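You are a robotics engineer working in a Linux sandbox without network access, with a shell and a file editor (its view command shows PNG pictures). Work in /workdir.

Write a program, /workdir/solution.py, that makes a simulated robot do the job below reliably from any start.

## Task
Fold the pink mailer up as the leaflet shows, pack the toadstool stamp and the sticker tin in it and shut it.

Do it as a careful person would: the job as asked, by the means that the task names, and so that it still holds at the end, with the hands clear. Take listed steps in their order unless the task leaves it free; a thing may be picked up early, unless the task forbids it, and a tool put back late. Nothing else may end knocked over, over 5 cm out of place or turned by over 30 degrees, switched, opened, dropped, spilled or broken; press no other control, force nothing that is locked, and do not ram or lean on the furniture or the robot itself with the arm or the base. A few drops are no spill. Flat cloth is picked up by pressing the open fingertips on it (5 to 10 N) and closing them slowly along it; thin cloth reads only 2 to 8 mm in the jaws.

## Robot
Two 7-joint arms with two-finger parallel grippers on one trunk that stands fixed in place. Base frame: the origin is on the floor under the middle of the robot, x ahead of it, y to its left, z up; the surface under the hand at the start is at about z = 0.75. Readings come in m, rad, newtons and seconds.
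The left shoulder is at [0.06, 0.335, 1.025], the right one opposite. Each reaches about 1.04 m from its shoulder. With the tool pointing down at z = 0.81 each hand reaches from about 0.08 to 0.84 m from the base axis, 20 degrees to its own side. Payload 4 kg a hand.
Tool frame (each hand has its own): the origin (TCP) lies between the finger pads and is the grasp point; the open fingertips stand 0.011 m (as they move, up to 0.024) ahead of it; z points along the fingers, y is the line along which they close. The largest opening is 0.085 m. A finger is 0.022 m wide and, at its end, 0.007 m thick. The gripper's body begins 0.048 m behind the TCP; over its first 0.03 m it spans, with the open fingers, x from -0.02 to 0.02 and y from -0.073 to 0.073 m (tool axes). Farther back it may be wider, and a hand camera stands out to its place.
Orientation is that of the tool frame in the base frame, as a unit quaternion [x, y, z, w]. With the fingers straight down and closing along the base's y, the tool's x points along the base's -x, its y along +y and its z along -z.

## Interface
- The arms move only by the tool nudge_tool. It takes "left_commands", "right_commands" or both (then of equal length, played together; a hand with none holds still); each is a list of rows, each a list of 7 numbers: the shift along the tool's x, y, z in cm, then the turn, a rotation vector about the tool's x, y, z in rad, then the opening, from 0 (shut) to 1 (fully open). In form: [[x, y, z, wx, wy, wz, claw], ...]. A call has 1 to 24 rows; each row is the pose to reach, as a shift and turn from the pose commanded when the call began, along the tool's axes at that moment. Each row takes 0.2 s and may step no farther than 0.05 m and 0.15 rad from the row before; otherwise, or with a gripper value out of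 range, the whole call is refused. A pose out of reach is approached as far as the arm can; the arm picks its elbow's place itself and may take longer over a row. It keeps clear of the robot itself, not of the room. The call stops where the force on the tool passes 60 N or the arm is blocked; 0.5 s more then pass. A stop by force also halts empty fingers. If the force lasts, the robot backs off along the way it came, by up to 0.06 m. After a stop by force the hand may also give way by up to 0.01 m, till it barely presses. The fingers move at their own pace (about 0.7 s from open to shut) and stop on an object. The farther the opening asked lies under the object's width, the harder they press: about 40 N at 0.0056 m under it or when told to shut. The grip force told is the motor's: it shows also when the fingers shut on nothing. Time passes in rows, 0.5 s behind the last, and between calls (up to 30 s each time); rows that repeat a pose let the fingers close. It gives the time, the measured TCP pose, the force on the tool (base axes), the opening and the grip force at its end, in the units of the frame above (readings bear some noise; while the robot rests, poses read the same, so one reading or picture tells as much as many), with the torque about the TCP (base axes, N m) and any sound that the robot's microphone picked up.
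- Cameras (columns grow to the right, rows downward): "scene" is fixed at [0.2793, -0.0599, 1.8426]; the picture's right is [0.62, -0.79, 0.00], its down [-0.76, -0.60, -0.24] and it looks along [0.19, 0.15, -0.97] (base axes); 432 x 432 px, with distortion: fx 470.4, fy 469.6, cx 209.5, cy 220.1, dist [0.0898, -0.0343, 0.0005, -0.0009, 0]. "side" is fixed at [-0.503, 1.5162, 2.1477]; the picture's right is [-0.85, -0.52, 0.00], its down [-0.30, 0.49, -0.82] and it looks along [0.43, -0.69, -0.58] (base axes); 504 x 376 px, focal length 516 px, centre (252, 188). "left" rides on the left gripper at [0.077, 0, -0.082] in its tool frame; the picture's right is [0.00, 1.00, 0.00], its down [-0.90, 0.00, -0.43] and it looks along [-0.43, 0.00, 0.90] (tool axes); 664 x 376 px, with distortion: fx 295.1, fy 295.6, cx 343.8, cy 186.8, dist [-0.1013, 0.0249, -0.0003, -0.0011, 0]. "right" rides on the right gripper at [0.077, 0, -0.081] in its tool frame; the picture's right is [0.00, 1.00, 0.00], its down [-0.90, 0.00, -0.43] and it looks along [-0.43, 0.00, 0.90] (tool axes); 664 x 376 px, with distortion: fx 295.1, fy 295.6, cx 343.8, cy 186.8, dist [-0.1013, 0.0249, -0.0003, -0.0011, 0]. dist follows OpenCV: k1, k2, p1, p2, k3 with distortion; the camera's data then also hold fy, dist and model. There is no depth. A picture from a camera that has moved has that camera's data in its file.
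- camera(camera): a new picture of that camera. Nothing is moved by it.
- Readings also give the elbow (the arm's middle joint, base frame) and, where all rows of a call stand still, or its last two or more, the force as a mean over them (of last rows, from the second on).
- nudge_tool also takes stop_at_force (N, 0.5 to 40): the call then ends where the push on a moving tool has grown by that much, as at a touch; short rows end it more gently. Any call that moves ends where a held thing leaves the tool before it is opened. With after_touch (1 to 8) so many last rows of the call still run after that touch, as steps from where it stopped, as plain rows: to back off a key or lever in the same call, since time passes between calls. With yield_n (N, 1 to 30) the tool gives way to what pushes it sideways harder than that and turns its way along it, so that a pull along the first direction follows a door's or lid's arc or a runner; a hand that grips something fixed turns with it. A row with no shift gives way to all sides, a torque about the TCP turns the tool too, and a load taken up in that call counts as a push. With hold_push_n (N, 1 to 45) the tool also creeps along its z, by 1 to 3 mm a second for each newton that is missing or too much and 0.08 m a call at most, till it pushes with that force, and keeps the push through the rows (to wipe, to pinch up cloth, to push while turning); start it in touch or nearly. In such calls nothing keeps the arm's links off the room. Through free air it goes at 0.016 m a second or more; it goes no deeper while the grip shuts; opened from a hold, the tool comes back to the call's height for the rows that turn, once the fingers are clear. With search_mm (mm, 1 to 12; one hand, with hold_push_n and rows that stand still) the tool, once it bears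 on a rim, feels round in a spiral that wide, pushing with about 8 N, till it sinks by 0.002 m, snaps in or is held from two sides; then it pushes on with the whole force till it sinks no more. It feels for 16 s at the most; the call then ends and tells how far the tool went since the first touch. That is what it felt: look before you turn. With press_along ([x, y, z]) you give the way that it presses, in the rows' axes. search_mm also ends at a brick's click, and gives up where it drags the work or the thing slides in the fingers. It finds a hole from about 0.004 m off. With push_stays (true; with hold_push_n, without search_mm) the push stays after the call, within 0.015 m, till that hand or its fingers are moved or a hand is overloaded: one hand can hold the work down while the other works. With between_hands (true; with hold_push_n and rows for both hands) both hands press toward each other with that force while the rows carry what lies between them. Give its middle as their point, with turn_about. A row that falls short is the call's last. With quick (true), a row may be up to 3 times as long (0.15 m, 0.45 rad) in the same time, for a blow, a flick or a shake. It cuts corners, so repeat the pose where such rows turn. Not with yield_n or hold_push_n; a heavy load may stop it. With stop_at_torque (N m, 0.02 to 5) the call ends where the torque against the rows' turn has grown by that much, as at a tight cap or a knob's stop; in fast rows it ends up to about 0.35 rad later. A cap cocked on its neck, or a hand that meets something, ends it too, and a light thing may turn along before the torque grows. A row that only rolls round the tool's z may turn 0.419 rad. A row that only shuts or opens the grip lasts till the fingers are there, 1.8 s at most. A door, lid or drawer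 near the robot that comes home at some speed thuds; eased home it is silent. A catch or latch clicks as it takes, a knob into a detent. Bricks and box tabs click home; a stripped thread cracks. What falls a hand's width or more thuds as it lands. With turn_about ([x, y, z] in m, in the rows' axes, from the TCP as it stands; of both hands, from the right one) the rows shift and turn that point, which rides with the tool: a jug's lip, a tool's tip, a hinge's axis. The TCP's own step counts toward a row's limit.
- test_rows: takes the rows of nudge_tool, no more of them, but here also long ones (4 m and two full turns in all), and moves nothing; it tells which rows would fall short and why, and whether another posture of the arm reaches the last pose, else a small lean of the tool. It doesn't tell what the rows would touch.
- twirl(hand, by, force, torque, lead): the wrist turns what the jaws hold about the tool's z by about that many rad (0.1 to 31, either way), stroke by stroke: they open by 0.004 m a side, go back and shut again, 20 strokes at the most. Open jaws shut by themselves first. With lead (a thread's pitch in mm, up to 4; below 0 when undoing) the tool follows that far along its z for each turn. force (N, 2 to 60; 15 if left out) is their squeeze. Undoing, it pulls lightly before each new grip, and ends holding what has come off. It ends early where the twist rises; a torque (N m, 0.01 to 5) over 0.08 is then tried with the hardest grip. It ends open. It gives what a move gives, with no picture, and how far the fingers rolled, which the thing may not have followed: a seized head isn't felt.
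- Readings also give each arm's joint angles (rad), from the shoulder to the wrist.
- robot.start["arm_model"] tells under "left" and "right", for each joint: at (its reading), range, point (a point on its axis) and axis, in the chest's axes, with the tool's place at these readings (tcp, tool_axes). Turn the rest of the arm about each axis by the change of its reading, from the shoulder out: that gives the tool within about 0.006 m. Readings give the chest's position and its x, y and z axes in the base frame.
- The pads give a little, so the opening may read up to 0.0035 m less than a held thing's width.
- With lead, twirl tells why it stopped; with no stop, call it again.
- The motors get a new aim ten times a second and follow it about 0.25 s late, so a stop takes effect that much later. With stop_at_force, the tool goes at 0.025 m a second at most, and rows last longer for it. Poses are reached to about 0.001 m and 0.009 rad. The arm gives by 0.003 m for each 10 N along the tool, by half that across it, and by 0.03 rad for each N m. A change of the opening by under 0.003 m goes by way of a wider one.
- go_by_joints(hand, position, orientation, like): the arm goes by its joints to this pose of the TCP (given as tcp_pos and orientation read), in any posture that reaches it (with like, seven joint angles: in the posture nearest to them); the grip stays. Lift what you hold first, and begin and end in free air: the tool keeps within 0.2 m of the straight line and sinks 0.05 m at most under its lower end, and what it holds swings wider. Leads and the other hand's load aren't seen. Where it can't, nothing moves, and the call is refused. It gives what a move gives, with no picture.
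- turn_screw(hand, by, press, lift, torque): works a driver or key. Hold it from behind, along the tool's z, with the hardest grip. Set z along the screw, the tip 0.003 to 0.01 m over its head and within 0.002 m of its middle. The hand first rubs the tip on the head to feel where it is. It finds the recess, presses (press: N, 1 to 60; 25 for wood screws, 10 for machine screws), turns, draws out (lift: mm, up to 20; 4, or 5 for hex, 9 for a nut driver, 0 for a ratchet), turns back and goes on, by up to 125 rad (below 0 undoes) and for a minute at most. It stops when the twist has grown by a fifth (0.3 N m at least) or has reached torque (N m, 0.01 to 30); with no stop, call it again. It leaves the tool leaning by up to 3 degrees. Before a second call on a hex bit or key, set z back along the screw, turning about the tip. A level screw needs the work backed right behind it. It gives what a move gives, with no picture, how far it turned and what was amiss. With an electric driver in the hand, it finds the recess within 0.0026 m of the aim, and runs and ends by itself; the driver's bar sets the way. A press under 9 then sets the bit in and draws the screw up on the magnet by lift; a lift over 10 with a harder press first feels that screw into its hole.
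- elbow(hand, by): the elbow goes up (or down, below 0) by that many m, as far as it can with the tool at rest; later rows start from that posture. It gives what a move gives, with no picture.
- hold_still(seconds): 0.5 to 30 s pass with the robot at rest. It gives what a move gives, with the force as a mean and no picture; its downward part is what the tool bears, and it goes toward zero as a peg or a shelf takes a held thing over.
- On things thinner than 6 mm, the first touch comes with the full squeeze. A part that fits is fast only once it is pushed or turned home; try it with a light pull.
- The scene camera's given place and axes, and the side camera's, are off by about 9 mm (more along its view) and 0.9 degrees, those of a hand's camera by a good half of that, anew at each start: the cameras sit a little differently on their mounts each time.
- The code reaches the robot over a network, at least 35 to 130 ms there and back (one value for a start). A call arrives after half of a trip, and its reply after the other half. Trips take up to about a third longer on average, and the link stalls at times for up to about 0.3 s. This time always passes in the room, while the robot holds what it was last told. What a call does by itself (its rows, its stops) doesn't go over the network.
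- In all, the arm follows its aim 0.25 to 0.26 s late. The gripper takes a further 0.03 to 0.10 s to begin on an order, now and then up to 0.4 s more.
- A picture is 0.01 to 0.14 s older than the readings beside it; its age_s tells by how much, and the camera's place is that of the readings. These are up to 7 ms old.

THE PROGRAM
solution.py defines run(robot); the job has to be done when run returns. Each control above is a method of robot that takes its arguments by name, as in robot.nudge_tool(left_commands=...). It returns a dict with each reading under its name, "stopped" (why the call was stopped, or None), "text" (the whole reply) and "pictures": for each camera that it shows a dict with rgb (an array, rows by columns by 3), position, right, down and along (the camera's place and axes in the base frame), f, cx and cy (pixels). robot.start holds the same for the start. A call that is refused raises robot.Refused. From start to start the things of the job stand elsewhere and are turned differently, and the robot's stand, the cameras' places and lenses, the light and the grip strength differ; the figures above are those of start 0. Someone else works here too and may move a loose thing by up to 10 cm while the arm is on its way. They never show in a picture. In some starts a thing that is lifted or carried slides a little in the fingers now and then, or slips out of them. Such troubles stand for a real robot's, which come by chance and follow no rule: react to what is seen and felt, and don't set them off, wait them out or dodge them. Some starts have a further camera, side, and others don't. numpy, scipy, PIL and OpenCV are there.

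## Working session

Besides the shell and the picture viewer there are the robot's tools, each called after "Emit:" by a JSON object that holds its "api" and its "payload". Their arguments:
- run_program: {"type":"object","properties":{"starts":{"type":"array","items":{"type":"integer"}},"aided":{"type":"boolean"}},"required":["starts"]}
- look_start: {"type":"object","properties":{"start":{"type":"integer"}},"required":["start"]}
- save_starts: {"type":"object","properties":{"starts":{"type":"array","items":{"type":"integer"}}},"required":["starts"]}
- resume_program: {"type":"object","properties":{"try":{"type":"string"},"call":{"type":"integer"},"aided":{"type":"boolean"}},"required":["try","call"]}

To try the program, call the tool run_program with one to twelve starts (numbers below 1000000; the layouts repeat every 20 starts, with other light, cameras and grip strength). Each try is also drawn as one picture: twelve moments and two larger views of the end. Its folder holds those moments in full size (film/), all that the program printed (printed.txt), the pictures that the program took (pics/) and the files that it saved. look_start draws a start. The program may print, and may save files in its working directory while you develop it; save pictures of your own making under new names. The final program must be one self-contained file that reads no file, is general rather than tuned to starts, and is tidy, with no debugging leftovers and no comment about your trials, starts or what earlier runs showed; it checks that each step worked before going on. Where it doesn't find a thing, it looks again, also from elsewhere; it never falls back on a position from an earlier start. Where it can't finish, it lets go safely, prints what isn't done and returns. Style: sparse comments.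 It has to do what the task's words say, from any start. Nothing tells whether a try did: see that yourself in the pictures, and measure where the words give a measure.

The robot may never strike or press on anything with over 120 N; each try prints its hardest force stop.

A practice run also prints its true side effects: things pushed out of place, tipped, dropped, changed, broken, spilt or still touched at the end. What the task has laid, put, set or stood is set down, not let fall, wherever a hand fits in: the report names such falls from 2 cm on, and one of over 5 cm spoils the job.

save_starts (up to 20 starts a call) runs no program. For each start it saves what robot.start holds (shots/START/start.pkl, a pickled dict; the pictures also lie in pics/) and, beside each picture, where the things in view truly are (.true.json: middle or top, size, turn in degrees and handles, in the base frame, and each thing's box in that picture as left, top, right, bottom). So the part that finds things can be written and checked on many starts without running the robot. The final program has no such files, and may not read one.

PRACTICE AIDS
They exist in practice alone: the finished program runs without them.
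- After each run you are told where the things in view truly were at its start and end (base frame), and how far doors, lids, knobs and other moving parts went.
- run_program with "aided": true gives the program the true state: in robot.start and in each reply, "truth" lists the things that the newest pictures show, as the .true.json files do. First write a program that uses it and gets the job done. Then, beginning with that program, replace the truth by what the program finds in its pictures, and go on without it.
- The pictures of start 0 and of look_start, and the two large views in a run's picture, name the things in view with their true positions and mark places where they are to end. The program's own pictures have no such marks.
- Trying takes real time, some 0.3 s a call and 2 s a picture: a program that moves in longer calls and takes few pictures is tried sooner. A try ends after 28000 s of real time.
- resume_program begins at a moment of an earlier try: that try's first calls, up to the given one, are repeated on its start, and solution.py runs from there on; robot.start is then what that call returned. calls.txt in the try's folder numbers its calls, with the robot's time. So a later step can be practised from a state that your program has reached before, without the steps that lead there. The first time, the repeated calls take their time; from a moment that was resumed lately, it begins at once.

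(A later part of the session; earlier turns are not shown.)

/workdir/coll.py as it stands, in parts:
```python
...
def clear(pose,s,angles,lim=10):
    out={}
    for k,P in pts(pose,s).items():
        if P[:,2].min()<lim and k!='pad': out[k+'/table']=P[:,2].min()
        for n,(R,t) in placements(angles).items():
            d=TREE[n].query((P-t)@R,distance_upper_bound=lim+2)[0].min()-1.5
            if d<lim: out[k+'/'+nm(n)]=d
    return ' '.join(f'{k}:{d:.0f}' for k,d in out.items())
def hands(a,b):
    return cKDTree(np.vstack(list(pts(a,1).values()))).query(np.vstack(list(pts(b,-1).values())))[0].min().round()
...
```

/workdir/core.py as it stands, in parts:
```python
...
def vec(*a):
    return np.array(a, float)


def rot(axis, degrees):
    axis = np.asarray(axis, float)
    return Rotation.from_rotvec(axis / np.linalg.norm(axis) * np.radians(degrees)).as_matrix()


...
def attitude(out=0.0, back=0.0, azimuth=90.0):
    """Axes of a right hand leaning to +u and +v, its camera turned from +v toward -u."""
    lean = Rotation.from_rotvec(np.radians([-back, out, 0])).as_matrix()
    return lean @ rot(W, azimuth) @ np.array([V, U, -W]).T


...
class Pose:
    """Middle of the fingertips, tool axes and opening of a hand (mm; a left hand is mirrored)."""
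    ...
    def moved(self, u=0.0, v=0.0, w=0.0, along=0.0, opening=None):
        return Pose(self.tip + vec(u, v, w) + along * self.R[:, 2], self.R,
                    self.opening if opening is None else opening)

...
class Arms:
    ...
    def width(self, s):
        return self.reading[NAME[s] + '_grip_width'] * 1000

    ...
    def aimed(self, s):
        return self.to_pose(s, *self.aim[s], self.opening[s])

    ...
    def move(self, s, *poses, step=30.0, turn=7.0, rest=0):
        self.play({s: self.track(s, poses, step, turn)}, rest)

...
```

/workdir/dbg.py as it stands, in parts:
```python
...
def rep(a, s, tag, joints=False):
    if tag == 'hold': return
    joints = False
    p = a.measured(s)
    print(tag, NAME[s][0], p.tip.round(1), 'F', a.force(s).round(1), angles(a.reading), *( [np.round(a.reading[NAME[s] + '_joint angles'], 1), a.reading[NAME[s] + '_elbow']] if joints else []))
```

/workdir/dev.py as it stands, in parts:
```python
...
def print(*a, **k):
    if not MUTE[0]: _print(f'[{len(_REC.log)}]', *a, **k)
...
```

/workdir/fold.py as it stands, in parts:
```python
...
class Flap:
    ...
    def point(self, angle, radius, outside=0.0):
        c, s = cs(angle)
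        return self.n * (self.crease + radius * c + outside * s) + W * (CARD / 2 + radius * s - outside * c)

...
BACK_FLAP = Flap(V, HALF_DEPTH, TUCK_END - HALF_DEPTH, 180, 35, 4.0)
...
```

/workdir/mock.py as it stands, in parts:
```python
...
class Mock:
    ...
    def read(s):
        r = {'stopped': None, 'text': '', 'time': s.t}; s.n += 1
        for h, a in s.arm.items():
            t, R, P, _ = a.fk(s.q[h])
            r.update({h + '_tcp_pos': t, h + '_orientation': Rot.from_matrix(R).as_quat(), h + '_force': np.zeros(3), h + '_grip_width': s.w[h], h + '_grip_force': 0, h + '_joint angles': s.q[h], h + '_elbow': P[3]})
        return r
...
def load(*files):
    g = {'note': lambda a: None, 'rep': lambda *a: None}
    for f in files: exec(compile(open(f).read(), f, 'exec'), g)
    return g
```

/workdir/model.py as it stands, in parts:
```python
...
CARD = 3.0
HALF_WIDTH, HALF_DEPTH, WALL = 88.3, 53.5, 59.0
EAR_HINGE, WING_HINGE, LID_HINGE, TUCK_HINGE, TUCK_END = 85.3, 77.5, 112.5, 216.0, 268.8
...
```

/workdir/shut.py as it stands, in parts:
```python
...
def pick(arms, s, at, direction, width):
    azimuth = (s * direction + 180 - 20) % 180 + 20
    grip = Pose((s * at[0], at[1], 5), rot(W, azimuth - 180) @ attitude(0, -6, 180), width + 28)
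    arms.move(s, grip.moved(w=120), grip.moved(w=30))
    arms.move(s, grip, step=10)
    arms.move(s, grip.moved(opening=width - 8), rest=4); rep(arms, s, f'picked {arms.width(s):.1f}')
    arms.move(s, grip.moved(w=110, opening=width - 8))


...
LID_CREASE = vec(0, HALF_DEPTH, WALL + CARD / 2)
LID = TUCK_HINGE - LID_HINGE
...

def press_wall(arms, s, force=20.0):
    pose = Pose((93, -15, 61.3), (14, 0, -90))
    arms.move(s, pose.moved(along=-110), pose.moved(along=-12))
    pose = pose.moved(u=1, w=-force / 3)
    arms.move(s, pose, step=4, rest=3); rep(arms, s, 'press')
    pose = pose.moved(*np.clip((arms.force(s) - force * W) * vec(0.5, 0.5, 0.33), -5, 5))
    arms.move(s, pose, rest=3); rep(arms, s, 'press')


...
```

```bash
cd /workdir && cat mock.py mtest2.py dev.py mk.sh coll.py tools.py ik.py
```

```text
import sys, pickle, inspect, numpy as np
from scipy.spatial.transform import Rotation as Rot
from ik import Arm
class Mock:
    class Refused(Exception): pass
    def __init__(s, start=5):
        s.start = pickle.load(open(f'shots/{start}/start.pkl', 'rb')); s.t = 0; s.n = 0
        s.arm = {h: Arm(s.start['arm_model'][h], np.array(s.start['chest position'])) for h in ('left', 'right')}
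        s.q = {h: np.array(s.start[h + '_joint angles']) for h in s.arm}; s.w = {h: .085 for h in s.arm}
    def ik(s, h, p, R, q):
        a = s.arm[h]
        for i in range(8):
            t, Rt, P, A = a.fk(q); J = np.vstack([np.cross(A, t - P).T, A.T]); e = np.r_[p - t, Rot.from_matrix(R @ Rt.T).as_rotvec()]
            if np.abs(e).max() < 1e-5: break
            w = np.ones(7)
            for k in range(3):
                dq = (J * w).T @ np.linalg.solve((J * w) @ J.T + 1e-5 * np.eye(6), e)
                bad = (q + dq < a.rng[:, 0] - 1e-4) & (q <= a.rng[:, 0] + 1e-4) | (q + dq > a.rng[:, 1] + 1e-4) & (q >= a.rng[:, 1] - 1e-4)
                if not bad.any(): break
                w[bad] = 0
            q = np.clip(q + np.clip(dq, -.3, .3), *a.rng.T)
        return q, np.abs(e[:3]).max() > .003 or np.abs(e[3:]).max() > .03
    def read(s):
        r = {'stopped': None, 'text': '', 'time': s.t}; s.n += 1
        for h, a in s.arm.items():
            t, R, P, _ = a.fk(s.q[h])
            r.update({h + '_tcp_pos': t, h + '_orientation': Rot.from_matrix(R).as_quat(), h + '_force': np.zeros(3), h + '_grip_width': s.w[h], h + '_grip_force': 0, h + '_joint angles': s.q[h], h + '_elbow': P[3]})
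        return r
    def who(s): return '/'.join(f'{f.function}:{f.lineno}' for f in inspect.stack()[2:][::-1] if f.function not in ('play', 'move', 'move_both', '<module>', 'run', 'raise_elbow', 'who'))[-60:]
    def nudge_tool(s, **k):
        for key, rows in k.items():
            if not key.endswith('commands'): continue
            h = key[:-9]; a = s.arm[h]; t, R, _, _ = a.fk(s.q[h]); Q = []; E = []; short = False; rows = np.array(rows)
            D = np.diff(np.vstack([np.zeros(7), rows]), axis=0); Rs = Rot.from_rotvec(np.vstack([np.zeros(3), rows[:, 3:6]]))
            if np.linalg.norm(D[:, :3], axis=1).max() > 5 or (Rs[:-1].inv() * Rs[1:]).magnitude().max() > .15: print('REFUSED', s.who(), np.linalg.norm(D[:, :3], axis=1).max())
            for r in rows:
                s.q[h], bad = s.ik(h, t + R @ r[:3] / 100, R @ Rot.from_rotvec(r[3:6]).as_matrix(), s.q[h]); short |= bad
                Q.append(s.q[h]); E.append(a.fk(s.q[h])[2][3])
            Q = np.array(Q); E = np.array(E) * [1, 1 if h == 'left' else -1, 1]; s.w[h] = rows[-1, 6] * .0854
            m = [x for x, c in ((f'SHORT', short), (f'q6={Q[:,5].min():.2f}', Q[:, 5].min() < .2), (f'q6={Q[:,5].max():.2f}', Q[:, 5].max() > 1.9), (f'q4={Q[:,3].max():.2f}', Q[:, 3].max() > 2.35), (f'q4={Q[:,3].min():.2f}', Q[:, 3].min() < .45),
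                 (f'q7={abs(Q[:,6]).max():.2f}', abs(Q[:, 6]).max() > 2.9), (f'ey={E[:,1].min():.2f}', E[:, 1].min() < .1), (f'ey={E[:,1].max():.2f}', E[:, 1].max() > .48)) if c]
            if m: print(' ', s.n, h[0], s.who(), *m)
        s.t += .2 * len(rows) + .6
        return s.read()
    def elbow(s, hand, by):
        a = s.arm[hand]; q = s.q[hand]; t, R, P, _ = a.fk(q); z0 = P[3, 2]
        for i in range(200):
            _, _, P, A = a.fk(q); J = np.vstack([np.cross(A, t - P).T, A.T]); n = np.linalg.svd(J)[2][-1]
            g = np.cross(A[:3], P[3] - P[:3])[:, 2] @ n[:3] * np.sign(by)
            if abs(g) < .004 or abs(P[3, 2] - z0) > abs(by): break
            q2 = q + .02 * np.sign(g) * n
            if (q2 < a.rng[:, 0]).any() or (q2 > a.rng[:, 1]).any(): break
            q = s.ik(hand, t, R, q2)[0]
        s.q[hand] = q; s.t += 2; print('  elbow', hand, s.who(), q.round(1)); return s.read()
    def go_by_joints(s, hand, position, orientation, like):
        q = np.array(like, float)
        for i in range(6): q = s.ik(hand, np.array(position), Rot.from_quat(orientation).as_matrix(), q)[0]
        s.q[hand] = q; s.t += 3; return s.read()
def load(*files):
    g = {'note': lambda a: None, 'rep': lambda *a: None}
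    for f in files: exec(compile(open(f).read(), f, 'exec'), g)
    return g
from mock import *
g=load('core.py','model.py','fold.py','shut.py'); globals().update(g)
X=float(sys.argv[1]); Y=float(sys.argv[2]) if len(sys.argv)>2 else 0
m=Mock(); arms=Arms(m,Frame(0.41,0.05,0.75,-52))
stand_by(arms)
arms.frame=Frame(X,Y,.75,0)

hold_wall(arms,1,0,-4); unpinch(arms,1); stand_by(arms)
for d in (25,100,195): pick(arms,1,(400,-60),d,52); pack(arms,1,13,52); push_aside(arms,1); stand_by(arms)
hold_wall(arms,-1); fold_wing(arms,1); stand_by(arms); crease_tuck(arms,1); stand_by(arms); press_wall(arms,-1); shut_lid(arms,1)


# ---- development harness ----
import pickle, os, traceback
class Rec:
    def __init__(s, robot):
        s.r = robot; s.Refused = robot.Refused; s.log = []; s.old = []; s.start = robot.start
        if REPLAY:
            d = pickle.load(open(f'/workdir/runs/{REPLAY[0]}/log.pkl', 'rb'))
            s.start = d['start']; s.old = d['log'][:REPLAY[1]]
    def __getattr__(s, name):
        def call(**kw):
            i = len(s.log)
            if i < len(s.old):
                n, k, r = s.old[i]
                if n != name: raise RuntimeError(f'replay mismatch at {i + 1}: {n} vs {name}')
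                if i == len(s.old) - 1: MUTE[0] = False
            else:
                try: r = getattr(s.r, name)(**kw)
                except s.Refused as e: r = 'refused: ' + str(e)
            s.log.append((name, kw, r))
            if isinstance(r, str): raise s.Refused(r)
            return r
        return call
MUTE = [bool(REPLAY)]
_print = print
def print(*a, **k):
    if not MUTE[0]: _print(f'[{len(_REC.log)}]', *a, **k)
_run = run
def run(robot):
    global _REC
    _REC = Rec(robot)
    try: _run(_REC)
    except Exception: _print(traceback.format_exc()[-1200:])
    finally: pickle.dump({'start': _REC.start, 'log': _REC.log}, open('log.pkl', 'wb'))
#!/bin/bash
# usage: mk.sh "files" [try call]
cd /workdir
if [ -n "$2" ]; then R="REPLAY = ('$2', $3)"; else R="REPLAY = None"; fi
( cat $1; echo; echo "$R"; cat dev.py ) > solution.py
python3 -m py_compile solution.py
exec(open('core.py').read()); exec(open('model.py').read())
from scipy.spatial import cKDTree
def box(x,y,d,h=4):
    g=[np.linspace(a,b,max(2,int(abs(b-a)/h)+1)) for a,b in (x,y,d)]
    P=np.array(np.meshgrid(*g)).reshape(3,-1).T
    k=np.any([(P[:,i]==g[i][0])|(P[:,i]==g[i][-1]) for i in range(3)],0)
    return P[k]*[1,1,-1]
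def cyl(r,d):
    a,z=np.meshgrid(np.linspace(0,6.283,60),np.arange(d[0],d[1],6)); return np.c_[r*np.cos(a.ravel()),r*np.sin(a.ravel()),-z.ravel()]
_c={}
def hand(o):
    o=round(o)
    if o not in _c:
        g=o/2; t=tip_length(o); H={}
        two=lambda *b:np.vstack([p*[1,k,1] for p in b for k in (1,-1)])
        H['pad']=two(box((-11,11),(g,g+7),(0,22),2))
        H['finger']=two(box((-11,11),(g,g+12),(22,38),3),box((-13.5,13.5),(g,g+22),(38,46)),box((-13.5,13.5),(g,g+33),(46,60)))
        H['link']=two(box((-19.5,19.5),(g/2,48+g*.55),(60,t+58)),box((-19.5,19.5),(0,63+g*.2),(t+58,t+82)))
        H['body']=np.vstack([box((-33,33),(-42,42),(t+70,t+135),6),cyl(46,(t+135,t+310))])
        H['cam']=np.vstack([box((62,97),(-21,21),(t+74,t+108),5),box((40,68),(-45,45),(t+140,t+185),6)])
        _c[o]=H
    return _c[o]
def pts(pose,s):
    return {k:(p@pose.R.T+pose.tip)*[s,1,1] for k,p in hand(pose.opening).items()}
def fill(poly,h=2.5):
    lo,hi=poly[:,:2].min(0),poly[:,:2].max(0)
    G=np.array(np.meshgrid(np.arange(lo[0],hi[0],h),np.arange(lo[1],hi[1],h))).reshape(2,-1).T
    c=poly[:,:2].astype('f4'); G=G[[cv2.pointPolygonTest(c,tuple(map(float,g)),False)>=0 for g in G]]
    E=np.vstack([np.linspace(a,b,int(np.linalg.norm(a-b)/h)+2) for a,b in zip(poly,np.roll(poly,1,0))])
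    return np.vstack([np.c_[G,np.full(len(G),1.5)],E])
TREE={n:cKDTree(fill(p[3])) for n,p in PANELS.items()}
def nm(n): return n if isinstance(n,str) else n[0]+''.join('+' if k>0 else '-' for k in n[1:])
def clear(pose,s,angles,lim=10):
    out={}
    for k,P in pts(pose,s).items():
        if P[:,2].min()<lim and k!='pad': out[k+'/table']=P[:,2].min()
        for n,(R,t) in placements(angles).items():
            d=TREE[n].query((P-t)@R,distance_upper_bound=lim+2)[0].min()-1.5
            if d<lim: out[k+'/'+nm(n)]=d
    return ' '.join(f'{k}:{d:.0f}' for k,d in out.items())
def hands(a,b):
    return cKDTree(np.vstack(list(pts(a,1).values()))).query(np.vstack(list(pts(b,-1).values())))[0].min().round()
import pickle
_st=pickle.load(open('shots/5/start.pkl','rb'))
_L=Linkage(_st['arm_model']['right'],vec(*_st['chest position']))
def joints(pose,x):
    "right-arm joints with the elbow on top"
    A=Arms.__new__(Arms); A.frame=Frame(x,0,0.75); p,R,_=A.from_pose(1,pose)
    w=p-R[:,2]*0.3095-_L.points[1]; q=vec(np.arctan2(w[1],w[0]),.7,0,1.7,0,.8,attitude_angles(pose.R)[2]/57.3-.5)
    for i in range(60):
        t,now,P,X=_L.forward(q); J=np.vstack([np.cross(X,t-P).T,X.T]); J[:,2]=0
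        e=np.r_[p-t,Rotation.from_matrix(R@now.T).as_rotvec()]; q=q+np.clip(J.T@np.linalg.solve(J@J.T+1e-4*np.eye(6),e),-.3,.3)
    return q[3:].round(1)
import cv2, numpy as np, pickle, json, glob
def up(p,out,s=3,box=None):
    im=cv2.imread(p)
    if box: im=im[box[1]:box[3],box[0]:box[2]]
    cv2.imwrite(out,cv2.resize(im,None,fx=s,fy=s,interpolation=cv2.INTER_CUBIC))
def mont(ps,out,cols=4,s=1.0,lab=None):
    ims=[cv2.imread(p) if isinstance(p,str) else p for p in ps]
    ims=[cv2.resize(i,None,fx=s,fy=s,interpolation=cv2.INTER_AREA if s<1 else cv2.INTER_CUBIC) for i in ims]
    h=max(i.shape[0] for i in ims);w=max(i.shape[1] for i in ims)
    rows=(len(ims)+cols-1)//cols
    M=np.zeros((rows*h,cols*w,3),np.uint8)
    for k,i in enumerate(ims):
        i=i.copy()
        cv2.putText(i,str(lab[k] if lab else k),(3,16),0,0.55,(0,255,255),2)
        M[k//cols*h:k//cols*h+i.shape[0],k%cols*w:k%cols*w+i.shape[1]]=i
    cv2.imwrite(out,M)
import numpy as np, pickle, glob
from scipy.spatial.transform import Rotation as Rot
class Arm:
    def __init__(s, m, chest=(0,0,1.025)):
        s.at=np.array(m['at']); s.P=np.array(m['point'])+chest; s.A=np.array(m['axis']); s.A/=np.linalg.norm(s.A,axis=1)[:,None]
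        s.t=np.array(m['tcp'])+chest; s.R=np.array(m['tool_axes']).T; s.rng=np.array(m['range'])
    def fk(s,q):
        R=np.eye(3);t=np.zeros(3);P=[];A=[]
        for p,a,d in zip(s.P,s.A,q-s.at):
            P.append(R@p+t);A.append(R@a)
            r=Rot.from_rotvec(a*d).as_matrix(); t=t+R@(p-r@p); R=R@r
        return R@s.t+t,R@s.R,np.array(P),np.array(A)
    def step(s,q,p,R,w=np.ones(7),bias=None,it=6):
        for i in range(it):
            t,Rt,P,A=s.fk(q)
            J=np.vstack([np.cross(A,t-P).T,A.T]); e=np.r_[p-t,Rot.from_matrix(R@Rt.T).as_rotvec()]
            Jp=(J*w).T@np.linalg.inv((J*w)@J.T+1e-5*np.eye(6))
            dq=Jp@e
            if bias is not None and i==0: dq+=(np.eye(7)-Jp@J)@bias(q)
            q=q+dq
        return q
def data():
    out=[]
    for f in sorted(glob.glob('runs/*/log.pkl')):
        d=pickle.load(open(f,'rb'))
        for h in ('left','right'):
            arm=Arm(d['start']['arm_model'][h]); prev=d['start']
            for n,k,r in d['log']:
                if isinstance(r,str) or h+'_joint angles' not in r: continue
                if n=='nudge_tool' and h+'_commands' in k and not r['stopped'] and not any('reach' in x for x in r):
                    out.append((f,h,arm,np.array(prev[h+'_joint angles']),np.array(k[h+'_commands']),np.array(r[h+'_joint angles'])))
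                prev=r
    return out
def sim(arm,q,rows,**kw):
    t,R,_,_=arm.fk(q)
    for r in rows: q=arm.step(q,t+R@r[:3]/100,R@Rot.from_rotvec(r[3:6]).as_matrix(),**kw)
    return q
if __name__=='__main__':
    np.set_printoptions(precision=2,suppress=True,linewidth=170)
    D=[x for x in data() if np.abs(x[5]-x[3]).max()>0.3]
    print(len(D))
    for f,h,arm,q0,rows,q1 in D[-16:]:
        q=sim(arm,q0,rows)
        print(f[5:8],h[0],len(rows),q0,q1,arm.fk(q1)[2][3],arm.fk(q)[2][3])
```

```bash
cd /workdir && ls runs runs/025_start5 runs/025_start5/film; tail -30 runs/025_start5/printed.txt; python3 mtest2.py 0.47 | tail -80
```

```text
runs:
002_start5
003_start5
004_start5
005_start5
006_start5
007_start5
008_start5
009_start5
010_start5
011_start5
012_start5
013_start5
014_start5
015_start5
016_start5
017_start5
018_start5
019_start5
020_start5
021_start5
022_start5
023_start5
024_start5
025_start5

runs/025_start5:
calls.txt
film
film.png
log.pkl
pics
printed.txt
solution.py

runs/025_start5/film:
00_178s.png
01_188s.png
02_200s.png
03_223s.png
04_245s.png
05_274s.png
06_280s.png
07_313s.png
08_342s.png
09_369s.png
10_389s.png
11_415s.png
[154] in 1.2 l [227.1   0.6  -0.4] F [ 4.9 -0.7  3. ] 519,-3 1 t0 bw=75 fw=81 lbe=87 lfe=90 rbe=89 rfe=90 row=42 rwt=1
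[155] in 0.7 l [227.2   0.7  -0.5] F [ 3.2 -1.5  2.7] 519,-3 1 t0 bw=75 fw=81 lbe=87 lfe=90 rbe=89 rfe=90 row=42 rwt=1
[156] yaw l [226.7  -1.1   3.7] F [4.5 2.1 0.2] 519,-3 1 t0 bw=75 fw=81 lbe=87 lfe=90 liw=1 low=2 lwt=1 rbe=89 rfe=90 row=42 rwt=1
[159] ramp l [215.8  -0.1  10.8] F [ 0.9 -0.6 -0.1] 519,-3 1 t0 bw=75 fw=81 lbe=87 lfe=90 liw=4 low=7 lwt=4 rbe=89 rfe=90 row=42 rwt=1
[160] up l [174.4  -0.3  68.2] F [ 0.9  0.1 -0.2] 519,-3 1 t0 bw=75 fw=81 lbe=87 lfe=90 liw=9 low=37 lwt=10 rbe=89 rfe=90 row=42 rwt=1
[161] 92 l [ 96.5   0.2 101.6] F [ 0.7  0.2 -0. ] 519,-3 1 t0 bw=75 fw=81 lbe=88 lfe=90 liw=6 low=87 lwt=6 rbe=89 rfe=90 row=42 rwt=1
[162] off l [234.1   0.6  65. ] F [-1.   1.  -0.2] 519,-3 1 t0 bw=75 fw=81 lbe=87 lfe=90 liw=1 lwt=1 rbe=89 rfe=90 row=42 rwt=1
[167] where [0.519, -0.003] 1.1 519,-3 1 t0 lbe=87 lfe=90 liw=1 low=42 lwt=1 rbe=89 rfe=90 riw=1 row=42 rwt=1
[168] at ear l [86.7 26.5 30.8] F [ 0.3 -0.2  0.2] 519,-3 1 t0 bw=75 fw=81 lbe=87 lfe=90 liw=1 low=42 lwt=1 rbe=89 rfe=90
[169] ear 2.9 l [86.9 26.5 30.5] F [ 0.  -0.2 -0. ] 520,-2 2 t0 bw=75 fw=81 lbe=89 lfe=90 liw=1 low=41 lwt=1 rbe=89 rfe=90
[170] turned l [86.2 20.3 24.8] F [ 0.3  0.1 -0.1] 522,-4 4 t0 bw=87 fw=81 lbe=88 lfe=90 liw=1 low=41 lwt=1 rbe=89 rfe=90
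[171] pressed l [85.7 21.6 24.2] F [ 0.5 -2.   6.8] 523,-4 3 t0 bw=88 fw=81 lbe=88 lfe=90 liw=1 low=41 lwt=1 rbe=89 rfe=90
[172] pressed l [85.8 21.5 24.1] F [-0.2 -1.1  8.6] 523,-4 3 t0 bw=88 fw=81 lbe=88 lfe=90 liw=1 low=41 lwt=1 rbe=89 rfe=90
[174] poke r [ 40.7 -59.   41.2] F [ 0.6  0.2 -0.1] 526,-6 5 t0 bw=88 fw=89 lbe=86 lfe=90 liw=1 low=41 lwt=1 rbe=89 rfe=90 row=41
[177] 92 r [124.5  -2.2 102.6] F [ 0.3 -0.3 -0.2] 526,-5 5 t1 bw=89 lbe=86 lfe=90 liw=1 low=41 lwt=1 rfe=90 riw=5 row=90 rwt=6
[178] 48 g66 r [90.3 -2.7 89.1] F [ 1.3 -0.8  0.9] 525,-5 4 t1 lbe=87 lfe=90 liw=1 low=41 lwt=1 rbe=90 rfe=90 riw=13 row=90 rwt=36
[179] 72 g66 r [78.8 -3.5 72.7] F [ 1.4 -0.4  1.1] 524,-4 4 t0 lbe=87 lfe=90 liw=1 low=41 lwt=1 rbe=90 rfe=90 riw=13 row=90 rwt=58
[180] 96 g66 r [72.2 -3.3 53.3] F [0.3 0.3 1.2] 524,-4 4 t0 lbe=87 lfe=90 liw=1 low=41 lwt=1 rbe=90 rfe=90 riw=11 row=90 rwt=83
[181] 120 g66 r [74.8 -3.2 34.7] F [-1.3  0.3  1.6] 524,-4 4 t0 fw=86 lbe=87 lfe=90 liw=1 low=41 lwt=1 rbe=90 rfe=90 riw=16 row=90 rwt=98
[182] 144 g66 r [88.1 -2.8 18. ] F [-1.5  0.1  1.3] 525,-4 4 t0 bw=88 lbe=87 lfe=90 liw=1 low=41 lwt=1 rbe=90 rfe=90 riw=44 row=90 rwt=99
[183] shut 33.7 r [80.  -2.6 22. ] F [-1.4  0.1  0.5] 525,-5 5 t0 fw=86 lbe=87 lfe=90 liw=1 low=41 lwt=1 rbe=90 rfe=90 riw=53 row=90 rwt=98
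[184] shut 23.6 r [82.  -2.6 21.4] F [-2.4  0.  -0.1] 526,-5 5 t0 fw=86 lbe=86 lfe=90 liw=1 low=41 lwt=1 rbe=89 rfe=89 riw=63 row=89 rwt=98
[185] shut 19.4 r [83.5 -3.5 23.4] F [-0.7 -2.4  3.7] 525,-5 4 t0 fw=86 lbe=87 lfe=90 liw=1 low=41 lwt=1 rbe=89 rfe=89 riw=81 row=89 rwt=85
[186]   !! heard click, click
[186]   STOP stopped in row 4 (right hand): the held thing left the tool; the commanded pose is now the measured one
[187] shut 10.5 r [85.8 -3.6 21.9] F [ 3.2 -1.2 -1.7] 525,-3 4 t0 fw=86 lbe=88 lfe=90 liw=1 low=41 lwt=1 rbe=90 rfe=90 riw=100 row=90 rwt=81
[188] shut 9.8 r [85.8 -4.5 21.8] F [ 1.6 -3.3  0. ] 525,-3 3 t0 fw=86 lbe=88 lfe=90 liw=1 low=41 lwt=1 rbe=90 rfe=90 riw=100 row=90 rwt=81
[189] down 9.8 r [85.9 -4.6 20.9] F [ 4.1 -5.9  9.5] 525,-3 3 t0 fw=86 lbe=88 lfe=90 liw=1 low=41 lwt=1 rbe=90 rfe=90 riw=100 row=90 rwt=81
[190] open r [78.  -2.5 21.9] F [-0.2 -0.1  0. ] 524,-5 3 t0 fw=86 lbe=88 lfe=90 liw=1 low=41 lwt=1 rbe=90 rfe=89 riw=98 row=90 rwt=81
[191] up r [ 77.7  -3.8 122.4] F [0.7 0.7 0.7] 524,-5 3 t0 bw=89 fw=86 lbe=88 lfe=90 liw=1 low=41 lwt=1 rwt=81
  40 r pick:20 q7=3.05 ey=0.50
  41 r pick:21 ey=0.50
  42 r pick:22 ey=0.50
  43 r pick:23 q7=3.05 ey=0.50
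  44 r pack:28 q7=2.94
  67 r crease_tuck:76 q6=0.02
  68 r crease_tuck:76 q6=-1.01 q4=2.46
  69 r crease_tuck:76 SHORT q6=-1.55 q4=2.53 q7=3.05 ey=0.48
  70 r crease_tuck:77 SHORT q6=-1.52 q4=2.53 q7=3.05 ey=0.51
  71 r crease_tuck:77 q6=-1.15 q7=2.95 ey=0.52
  72 r crease_tuck:77 q6=-1.15 q7=2.95 ey=0.52
  73 r crease_tuck:78 q6=-1.16 q4=2.45 q7=2.94 ey=0.58
  74 r stand_by:5 SHORT q6=-1.21 q4=2.45 q7=3.05 ey=0.60
  75 r stand_by:5 SHORT q6=-1.02 q7=3.05 ey=0.61
  76 r stand_by:5 SHORT q6=-1.02 q7=3.05 ey=0.61
  77 r stand_by:5 SHORT q6=-1.02 q7=3.05 ey=0.61
  84 r shut_lid:104 q6=2.00
  85 r shut_lid:104 SHORT q6=2.04 q4=0.22
  91 r shut_lid:107 q7=2.95 ey=0.09
  92 r shut_lid:113 q7=2.95 ey=0.09
```

View /workdir/runs/025_start5/film.png

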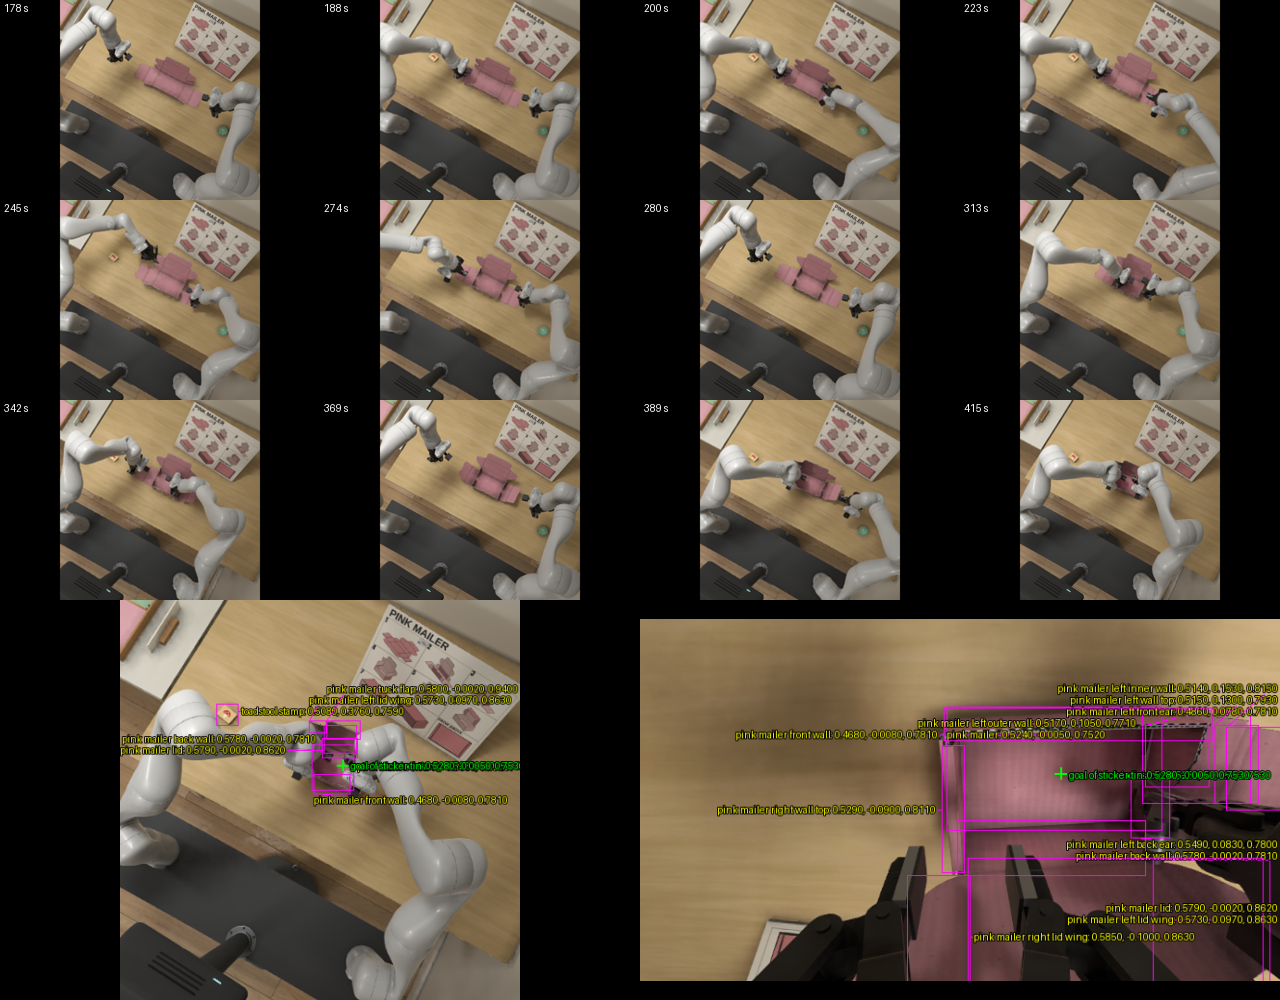

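```bash
cd /workdir && python3 -c "
import pickle,numpy as np
s=pickle.load(open('shots/5/start.pkl','rb'))
print(s['arm_model']['right'])
print([k for k in s])
"; ls v | head -100
```

```text
{'at': [-0.61121, 0.56985, -1.26903, 1.52961, 0.54611, 1.44409, 2.45987], 'range': [[-3.05433, 3.05433], [-2.19911, 2.19911], [-3.05433, 3.05433], [0.03491, 2.53073], [-3.05433, 3.05433], [-2.04204, 2.04204], [-3.05433, 3.05433]], 'point': [[0.06, -0.33, -0.1284], [0.0569, -0.3344, 0.0], [0.1462, -0.4048, 0.1771], [0.2361, -0.4654, 0.3575], [0.3935, -0.3306, 0.3347], [0.475, -0.2643, 0.3214], [0.475, -0.2641, 0.1539]], 'axis': [[0.0, 0.0, 1.0], [0.5738, 0.819, 0.0], [-0.4419, 0.3096, -0.842], [-0.4879, 0.7047, 0.5152], [-0.7704, -0.6251, 0.1255], [-0.6301, 0.7765, -0.0002], [-0.0007, -0.0003, 1.0]], 'slides': [False, False, False, False, False, False, False], 'tcp': [0.4751, -0.264, 0.0119], 'tool_axes': [[-1.0, 0.0, -0.0007], [0.0, 1.0, 0.0003], [0.0007, 0.0003, -1.0]]}
['stopped', 'text', 'time', 'left_tcp_pos', 'left_orientation', 'left_force', 'left_wrist_torque', 'left_grip_width', 'left_grip_force', 'left_joint angles', 'left_elbow', 'right_tcp_pos', 'right_orientation', 'right_force', 'right_wrist_torque', 'right_grip_width', 'right_grip_force', 'right_joint angles', 'right_elbow', 'chest position', 'chest axes', 'pictures', 'arm_model']
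a.png
b.png
c.png
e1.txt
e2.txt
fold_025.py
mosaic.png
sides.png
t.py
```

```bash
cd /workdir && cat > t3.py <<'EOF'
exec(open('coll.py').read()); exec(open('fold.py').read()); exec(open('shut.py').read())
import mock
A0={('wall',1):88,('wall',-1):88}
for s in (1,-1):
    A0.update({('outer',s):90,('top',s):81,('inner',s):99,('ear',s,1):90,('ear',s,-1):90,('wing',s):92})
def at_tuck(angle, side, u, r, wall=88.0, opening=0.0):
    crease = BACK_FLAP.point(wall, TUCK_HINGE - HALF_DEPTH)
    turn = rot(U, wall - 90 + angle)
    return Pose(crease + turn @ vec(u, 0, r), turn @ attitude(side, 0, 90), opening)
g=mock.load('core.py','model.py','fold.py','shut.py')
for side,u,r in ((40,12,22),(55,45,26),(65,48,28),(75,50,30)):
    print('side',side)
    for a in (0,60,80,90,100): print('  ',a,clear(at_tuck(a,side,u,r),1,{**A0,'tuck':a}))
    print('   open',clear(at_tuck(50,side,u,r,opening=24),1,{**A0,'tuck':50}))
    m=mock.Mock(); arms=g['Arms'](m,g['Frame'](0.52,0,.75,0)); g['stand_by'](arms)
    arms.move(1,at_tuck(0,side,u,r).moved(along=-70),at_tuck(0,side,u,r)); print('   q',arms.reading['right_joint angles'].round(1),arms.reading['right_elbow'].round(2))
    arms.move(1,*[at_tuck(a,side,u,r) for a in range(6,97,6)]); print('   q',arms.reading['right_joint angles'].round(1),arms.reading['right_elbow'].round(2))
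EOF
python3 t3.py
```

```text
side 40
   0 pad/tuck:-1 finger/tuck:-1 link/tuck:5
   60 pad/tuck:-1 finger/tuck:-1 link/tuck:5
   80 pad/tuck:-1 finger/tuck:-1 link/tuck:5
   90 pad/tuck:-1 finger/tuck:-1 link/tuck:5
   100 pad/tuck:-1 finger/tuck:-1 link/tuck:5 link/wing+:4
   open link/tuck:8
   q [-0.1  0.8 -0.6  1.4 -0.4  0.9  1.5] [ 0.35 -0.37  1.33]
  4 r  q6=-1.66 q4=2.41
   q [-0.2  1.4 -0.7  2.4  0.6 -1.7  2.5] [ 0.47 -0.4   1.09]
side 55
   0 pad/tuck:-1 finger/tuck:-1
   60 pad/tuck:-1 finger/tuck:-1
   80 pad/tuck:-1 finger/tuck:-1 finger/wing+:8
   90 pad/tuck:-1 finger/tuck:-1 finger/wing+:0
   100 pad/tuck:-1 pad/wing+:7 finger/tuck:-1 finger/wing+:-0
   open 
   q [-0.4  0.9 -0.7  1.5 -0.6  0.9  1.8] [ 0.36 -0.45  1.3 ]
  4 r  ey=0.51
  elbow right  [-0.5  0.8 -0.9  1.8 -0.9  0.5  2.5]
  6 r  q6=-0.08 q7=3.00 ey=0.59
  7 r  q6=-0.44 q7=3.05 ey=0.63
  8 r  q6=-0.55 q7=3.05 ey=0.63
   q [-0.8  1.9 -1.3  2.2  0.6 -0.5  3.1] [ 0.33 -0.63  0.9 ]
side 65
   0 pad/tuck:-1 finger/tuck:-1
   60 pad/tuck:-1 finger/tuck:-1
   80 pad/tuck:-1 finger/tuck:-1 finger/wing+:9
   90 pad/tuck:-1 pad/wing+:8 finger/tuck:-1 finger/wing+:3
   100 pad/tuck:-1 pad/wing+:4 finger/tuck:-1 finger/wing+:-0
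   open 
  3 r  ey=0.51
   q [-0.4  1.  -0.7  1.5 -0.7  0.9  2. ] [ 0.37 -0.49  1.27]
  elbow right  [-0.4  0.9 -0.6  1.5 -0.8  1.   2.1]
  5 r  ey=0.51
  elbow right  [-0.5  0.9 -0.7  1.8 -1.1  0.7  2.8]
  7 r  q7=3.04 ey=0.60
  8 r  q6=-0.06 q7=3.05 ey=0.64
  9 r  q6=-0.14 q7=3.05 ey=0.65
  10 r  q6=-0.14 q7=3.05 ey=0.65
   q [-0.9  1.9 -1.4  2.1  0.5 -0.1  3.1] [ 0.3  -0.65  0.89]
side 75
   0 pad/tuck:-1 finger/tuck:-1
   60 pad/tuck:-1 finger/tuck:-1
   80 pad/tuck:-1 finger/tuck:-1 finger/wing+:7
   90 pad/tuck:-1 pad/wing+:7 finger/tuck:-1 finger/wing+:2
   100 pad/tuck:-1 pad/wing+:3 finger/tuck:-1 finger/wing+:-1
   open 
  3 r  ey=0.52
  elbow right  [-0.5  0.8 -0.5  1.6 -0.8  1.2  2.1]
  5 r  ey=0.52
   q [-0.4  1.  -0.6  1.6 -1.   1.   2.3] [ 0.38 -0.49  1.24]
  6 r  ey=0.52
  elbow right  [-0.5  1.  -0.6  1.7 -1.1  1.   2.7]
  8 r  q7=3.02 ey=0.57
  elbow right  [-0.7  1.1 -0.9  1.8 -1.   0.7  3. ]
  10 r  q7=3.05 ey=0.64
  11 r  q7=3.05 ey=0.65
  12 r  q7=3.05 ey=0.65
   q [-0.9  1.9 -1.5  1.9  0.5  0.3  3.1] [ 0.3  -0.64  0.88]
```

```bash
cd /workdir && cat > t3.py <<'EOF'
exec(open('coll.py').read()); exec(open('fold.py').read()); exec(open('shut.py').read())
import mock
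A0={('wall',1):88,('wall',-1):88}
for s in (1,-1):
    A0.update({('outer',s):90,('top',s):81,('inner',s):99,('ear',s,1):90,('ear',s,-1):90,('wing',s):92})
def at_tuck(angle, side, u, r, wall=88.0, opening=0.0):
    crease = BACK_FLAP.point(wall, TUCK_HINGE - HALF_DEPTH)
    turn = rot(U, wall - 90 + angle)
    return Pose(crease + turn @ vec(u, 0, r), turn @ attitude(side, 0, 90), opening)
def astride(lid, tuck, lean, radius, side=40, u=15):
    up, out = rot(U, lid) @ W, rot(U, lid) @ V
    crease = LID_CREASE + LID * up
    on_tuck = crease + rot(U, lid + tuck) @ vec(0, CARD / 2, radius)
    across = rot(U, -lean) @ V
    gap = ((crease + out * CARD / 2) - on_tuck) @ out / (across @ out)
    return Pose(on_tuck + across * gap / 2 + u * U, rot(U,-lean)@attitude(side, 0, 90), gap, (-11,0,0))
g=mock.load('core.py','model.py','fold.py','shut.py')
for x in (0.51,0.53):
  for side,u,r in ((20,12,22),(30,12,22),(36,12,22)):
    print('side',side,x)
    for a in (100,): print('  ',a,clear(at_tuck(a,side,u,r),1,{**A0,'tuck':a}))
    m=mock.Mock(); arms=g['Arms'](m,g['Frame'](x,0,.75,0)); g['stand_by'](arms)
    arms.move(1,at_tuck(0,side,u,r).moved(along=-70),at_tuck(0,side,u,r)); print('   q',arms.reading['right_joint angles'].round(1),arms.reading['right_elbow'].round(2))
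    arms.move(1,*[at_tuck(a,side,u,r) for a in range(6,97,6)]); print('   q',arms.reading['right_joint angles'].round(1),arms.reading['right_elbow'].round(2))
    arms.move(1,*[at_tuck(a,side,u,r) for a in range(90,50,-6)],at_tuck(50,side,u,r).moved(along=-80)); g['stand_by'](arms)
  marks = [(-2, 50, 15, 42), (0, 75, 15, 42), (2, 106, 14, 40), (25, 108, -2, 38), (48, 110, -16, 34), (60, 110, -25, 32), (72, 108, -30, 27)]
  for k in marks:
    p=astride(*k); arms.move(1,p); print(k,p.tip.round(),round(p.opening),clear(p,1,{**A0,'lid':k[0]+2,'tuck':k[1]}),arms.reading['right_joint angles'].round(1),arms.reading['right_elbow'].round(2), hands(p,Pose((93, -15, 61.3), (14, 0, -90))))
EOF
python3 t3.py
```

```text
side 20 0.51
   100 pad/tuck:-1 finger/tuck:-1
   q [ 0.1  0.7 -0.5  1.2 -0.   1.1  1.1] [ 0.33 -0.3   1.34]
  4 r  q6=-1.53 q4=2.45 ey=-0.08
   q [ 1.4  1.4  0.7  2.4 -0.7 -1.5  0.8] [0.14 0.08 1.11]
  5 r  q6=-1.45 q4=2.45 ey=-0.06
  6 r stand_by:5 q6=-0.21
side 30 0.51
   100 pad/tuck:-1 finger/tuck:-1
   q [ 0.   0.7 -0.5  1.3 -0.2  1.   1.3] [ 0.33 -0.34  1.34]
  4 r  q6=-2.04 q4=2.47
   q [ 0.1  1.4 -0.7  2.4  0.3 -2.   2.4] [ 0.47 -0.29  1.09]
  5 r  q6=-1.94 q4=2.46
  6 r stand_by:5 q6=-0.67 q4=2.36
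side 36 0.51
   100 pad/tuck:-1 finger/tuck:-1 link/tuck:8 link/wing+:9
   q [-0.1  0.7 -0.6  1.4 -0.3  0.9  1.4] [ 0.34 -0.36  1.34]
  4 r  q6=-1.94 q4=2.46
   q [ 0.1  1.3 -0.5  2.4  0.4 -1.9  2.3] [ 0.47 -0.3   1.13]
  5 r  q6=-1.83 q4=2.46
  6 r stand_by:5 q6=-0.43 q4=2.37
(-2, 50, 15, 42) [  7.  45. 196.] 34 pad/tuck:-1 [-0.1  0.8 -0.6  1.3 -0.4  1.2  1.3] [ 0.37 -0.36  1.31] 91.0
(0, 75, 15, 42) [  7.  36. 178.] 43 pad/lid:0 pad/tuck:-0 [-0.1  0.8 -0.6  1.3 -0.4  1.1  1.3] [ 0.37 -0.37  1.31] 87.0
(2, 106, 14, 40) [  7.  33. 155.] 42 pad/lid:-1 pad/tuck:1 finger/lid:3 finger/tuck:4 [-0.1  0.9 -0.6  1.4 -0.4  1.   1.4] [ 0.37 -0.37  1.3 ] 82.0
(25, 108, -2, 38) [  7.   1. 137.] 41 pad/lid:-1 pad/tuck:1 finger/lid:5 finger/tuck:8 [-0.2  0.7 -0.7  1.8 -0.4  0.6  1.6] [ 0.33 -0.39  1.34] 83.0
  13 r  q6=0.07
(48, 110, -16, 34) [  7. -20. 111.] 40 pad/lid:-0 pad/tuck:2 finger/lid:8 [-0.3  0.8 -0.9  2.1 -0.5  0.1  1.8] [ 0.33 -0.42  1.33] 86.0
  14 r  q6=-0.28
(60, 110, -25, 32) [  7. -28.  96.] 39 pad/lid:-1 pad/tuck:2 finger/lid:9 [-0.3  0.9 -1.   2.2 -0.4 -0.3  1.9] [ 0.36 -0.44  1.3 ] 87.0
  15 r  q6=-0.49
(72, 108, -30, 27) [  7. -34.  81.] 37 pad/wall-:2 pad/lid:-0 pad/tuck:2 [-0.3  1.  -1.   2.3 -0.3 -0.5  1.9] [ 0.38 -0.44  1.27] 86.0
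side 20 0.53
   100 pad/tuck:-1 finger/tuck:-1
   q [ 0.1  0.8 -0.4  1.1 -0.   1.2  1.1] [ 0.35 -0.29  1.33]
  4 r  q6=-1.56 q4=2.40 ey=-0.06
   q [ 1.3  1.3  0.6  2.3 -0.7 -1.6  0.9] [0.17 0.06 1.13]
  5 r  q6=-1.47 q4=2.40 ey=-0.05
  6 r stand_by:5 q6=-0.21
side 30 0.53
   100 pad/tuck:-1 finger/tuck:-1
   q [ 0.   0.8 -0.5  1.3 -0.2  1.   1.3] [ 0.35 -0.33  1.33]
  4 r  q6=-2.04 q4=2.42
   q [ 0.4  1.2 -0.3  2.4  0.1 -2.   1.9] [ 0.43 -0.19  1.17]
  5 r  q6=-1.90 q4=2.42
  6 r stand_by:5 q6=-0.36
side 36 0.53
   100 pad/tuck:-1 finger/tuck:-1 link/tuck:8 link/wing+:9
   q [-0.1  0.8 -0.5  1.3 -0.3  1.   1.4] [ 0.35 -0.36  1.33]
  4 r  q6=-1.85 q4=2.40
   q [ 0.   1.3 -0.5  2.3  0.4 -1.8  2.3] [ 0.47 -0.32  1.13]
  5 r  q6=-1.73 q4=2.40
  6 r stand_by:5 q6=-0.39
(-2, 50, 15, 42) [  7.  45. 196.] 34 pad/tuck:-1 [-0.1  0.9 -0.5  1.2 -0.4  1.2  1.3] [ 0.38 -0.36  1.3 ] 91.0
(0, 75, 15, 42) [  7.  36. 178.] 43 pad/lid:0 pad/tuck:-0 [-0.1  0.9 -0.6  1.2 -0.4  1.1  1.3] [ 0.38 -0.36  1.3 ] 87.0
(2, 106, 14, 40) [  7.  33. 155.] 42 pad/lid:-1 pad/tuck:1 finger/lid:3 finger/tuck:4 [-0.1  0.9 -0.6  1.3 -0.4  1.1  1.4] [ 0.38 -0.36  1.29] 82.0
(25, 108, -2, 38) [  7.   1. 137.] 41 pad/lid:-1 pad/tuck:1 finger/lid:5 finger/tuck:8 [-0.2  0.8 -0.7  1.7 -0.4  0.6  1.6] [ 0.34 -0.39  1.33] 83.0
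  13 r  q6=0.12
(48, 110, -16, 34) [  7. -20. 111.] 40 pad/lid:-0 pad/tuck:2 finger/lid:8 [-0.3  0.8 -0.8  2.  -0.4  0.1  1.8] [ 0.34 -0.42  1.33] 86.0
  14 r  q6=-0.21
(60, 110, -25, 32) [  7. -28.  96.] 39 pad/lid:-1 pad/tuck:2 finger/lid:9 [-0.3  0.9 -1.   2.2 -0.4 -0.2  1.9] [ 0.36 -0.44  1.3 ] 87.0
  15 r  q6=-0.43
(72, 108, -30, 27) [  7. -34.  81.] 37 pad/wall-:2 pad/lid:-0 pad/tuck:2 [-0.3  1.  -1.   2.2 -0.3 -0.4  1.9] [ 0.38 -0.44  1.27] 86.0
```

```bash
cd /workdir && python3 - <<'EOF'
s=open('shut.py').read()
s=s.replace("azimuth = (s * direction + 180 - 20) % 180 + 20","azimuth = (s * direction + 20) % 180 - 20")
a=s.index('def at_tuck'); b=s.index('def press_wall')
s=s[:a]+'''def at_tuck(angle, opening=0.0):
    crease = BACK_FLAP.point(88 - angle / 20, TUCK_HINGE - HALF_DEPTH)
    turn = rot(U, angle - 2)
    return Pose(crease + turn @ vec(12, 0, 22), turn @ attitude(36, 0, 90), opening)


def crease_tuck(arms, s):
    grip = at_tuck(0, opening=50)
    arms.move(s, grip.moved(along=-80), grip)
    arms.move(s, at_tuck(0), rest=4); rep(arms, s, f'tuck {arms.width(s):.1f}')
    for a, b in ((6, 30), (36, 60), (66, 84)):
        arms.move(s, *[at_tuck(x) for x in np.arange(a, b + 1, 6)], rest=2); rep(arms, s, b)
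    arms.move(s, *[at_tuck(x) for x in np.arange(78, 41, -6)], at_tuck(42, opening=30), rest=3)
    arms.move(s, at_tuck(42, opening=30).moved(along=-80)); rep(arms, s, 'off')


'''+s[b:]
a=s.index('def astride')
s=s[:a]+'''def lid_hand(at, lean, gap):
    return Pose(at + 15 * U, rot(U, -lean) @ attitude(35, 0, 90), gap, (-11, 0, 0))


def astride(lid, tuck, lean, radius):
    """One fingertip on the tuck's face, the other on the lid's; the hand leans back by `lean`."""
    up, out = rot(U, lid) @ W, rot(U, lid) @ V
    crease = LID_CREASE + LID * up
    on_tuck = crease + rot(U, lid + tuck) @ vec(0, CARD / 2, radius)
    across = rot(U, -lean) @ V
    gap = ((crease + out * CARD / 2) - on_tuck) @ out / (across @ out)
    return lid_hand(on_tuck + across * gap / 2, lean, gap)


def shut_lid(arms, s):
    def along(*marks):
        return [astride(*(a + t * (b - a))) for a, b in zip(np.array(marks), np.array(marks[1:])) for t in (0, 0.25, 0.5, 0.75, 1)]
    start = astride(-2, 30, 15, 44).moved(v=8, opening=44)
    arms.move(s, start.moved(along=-70), start); rep(arms, s, 'start')
    marks = [(-2, 45, 15, 46), (0, 75, 15, 45), (2, 106, 14, 42), (25, 108, -2, 38), (48, 110, -16, 34), (60, 110, -25, 32), (72, 108, -30, 27)]
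    for a, b in zip(marks, marks[1:]):
        arms.move(s, *along(a, b), rest=2); rep(arms, s, f'{b[:2]} g{arms.width(s):.0f}')
    last = arms.aimed(s)
    finger = last.tip - 11 * last.R[:, 0] + last.R[:, 1] * np.sign(last.R[1, 1]) * last.opening / 2
    def pressing(lid, lean):
        at = LID_CREASE + rot(U, lid) @ vec(0, CARD / 2, np.linalg.norm((finger - LID_CREASE)[1:]))
        return lid_hand(at - rot(U, -lean) @ V * 40, lean, 80)
    arms.move(s, pressing(73, -28), step=5, rest=2); rep(arms, s, 'let')
    arms.move(s, pressing(80, -20), pressing(88, -12), step=5, rest=2); rep(arms, s, '88')
    arms.move(s, pressing(88, -12).moved(w=50)); rep(arms, s, 'up')
    top = Pose((10, -36, 62), (20, 0, 90), 0, (-11, 0, 0))
    arms.move(s, top.moved(w=50), top.moved(w=25), rest=2)
    arms.move(s, top.moved(w=-4), step=4, rest=3); rep(arms, s, 'home')
    arms.move(s, top.moved(w=80)); rep(arms, s, 'up')
'''
open('shut.py','w').write(s)
EOF
python3 mtest2.py 0.52; ./mk.sh "core.py model.py dbg.py fold.py shut.py exp.py" 025_start5 191
```

```text
  68 r crease_tuck:76 q6=0.15
  69 r crease_tuck:76 q6=-0.84
  70 r crease_tuck:76 q6=-1.59 q4=2.40
  71 r crease_tuck:77 q6=-1.43 q4=2.40
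  72 r crease_tuck:78 q6=-0.20
  73 r stand_by:5 q6=-0.10
  84 r shut_lid:111 q6=0.13
  85 r shut_lid:111 q6=-0.21
  86 r shut_lid:111 q6=-0.43
  87 r shut_lid:117 q6=-0.47
  88 r shut_lid:118 q6=-0.35
  89 r shut_lid:119 q6=0.07
```

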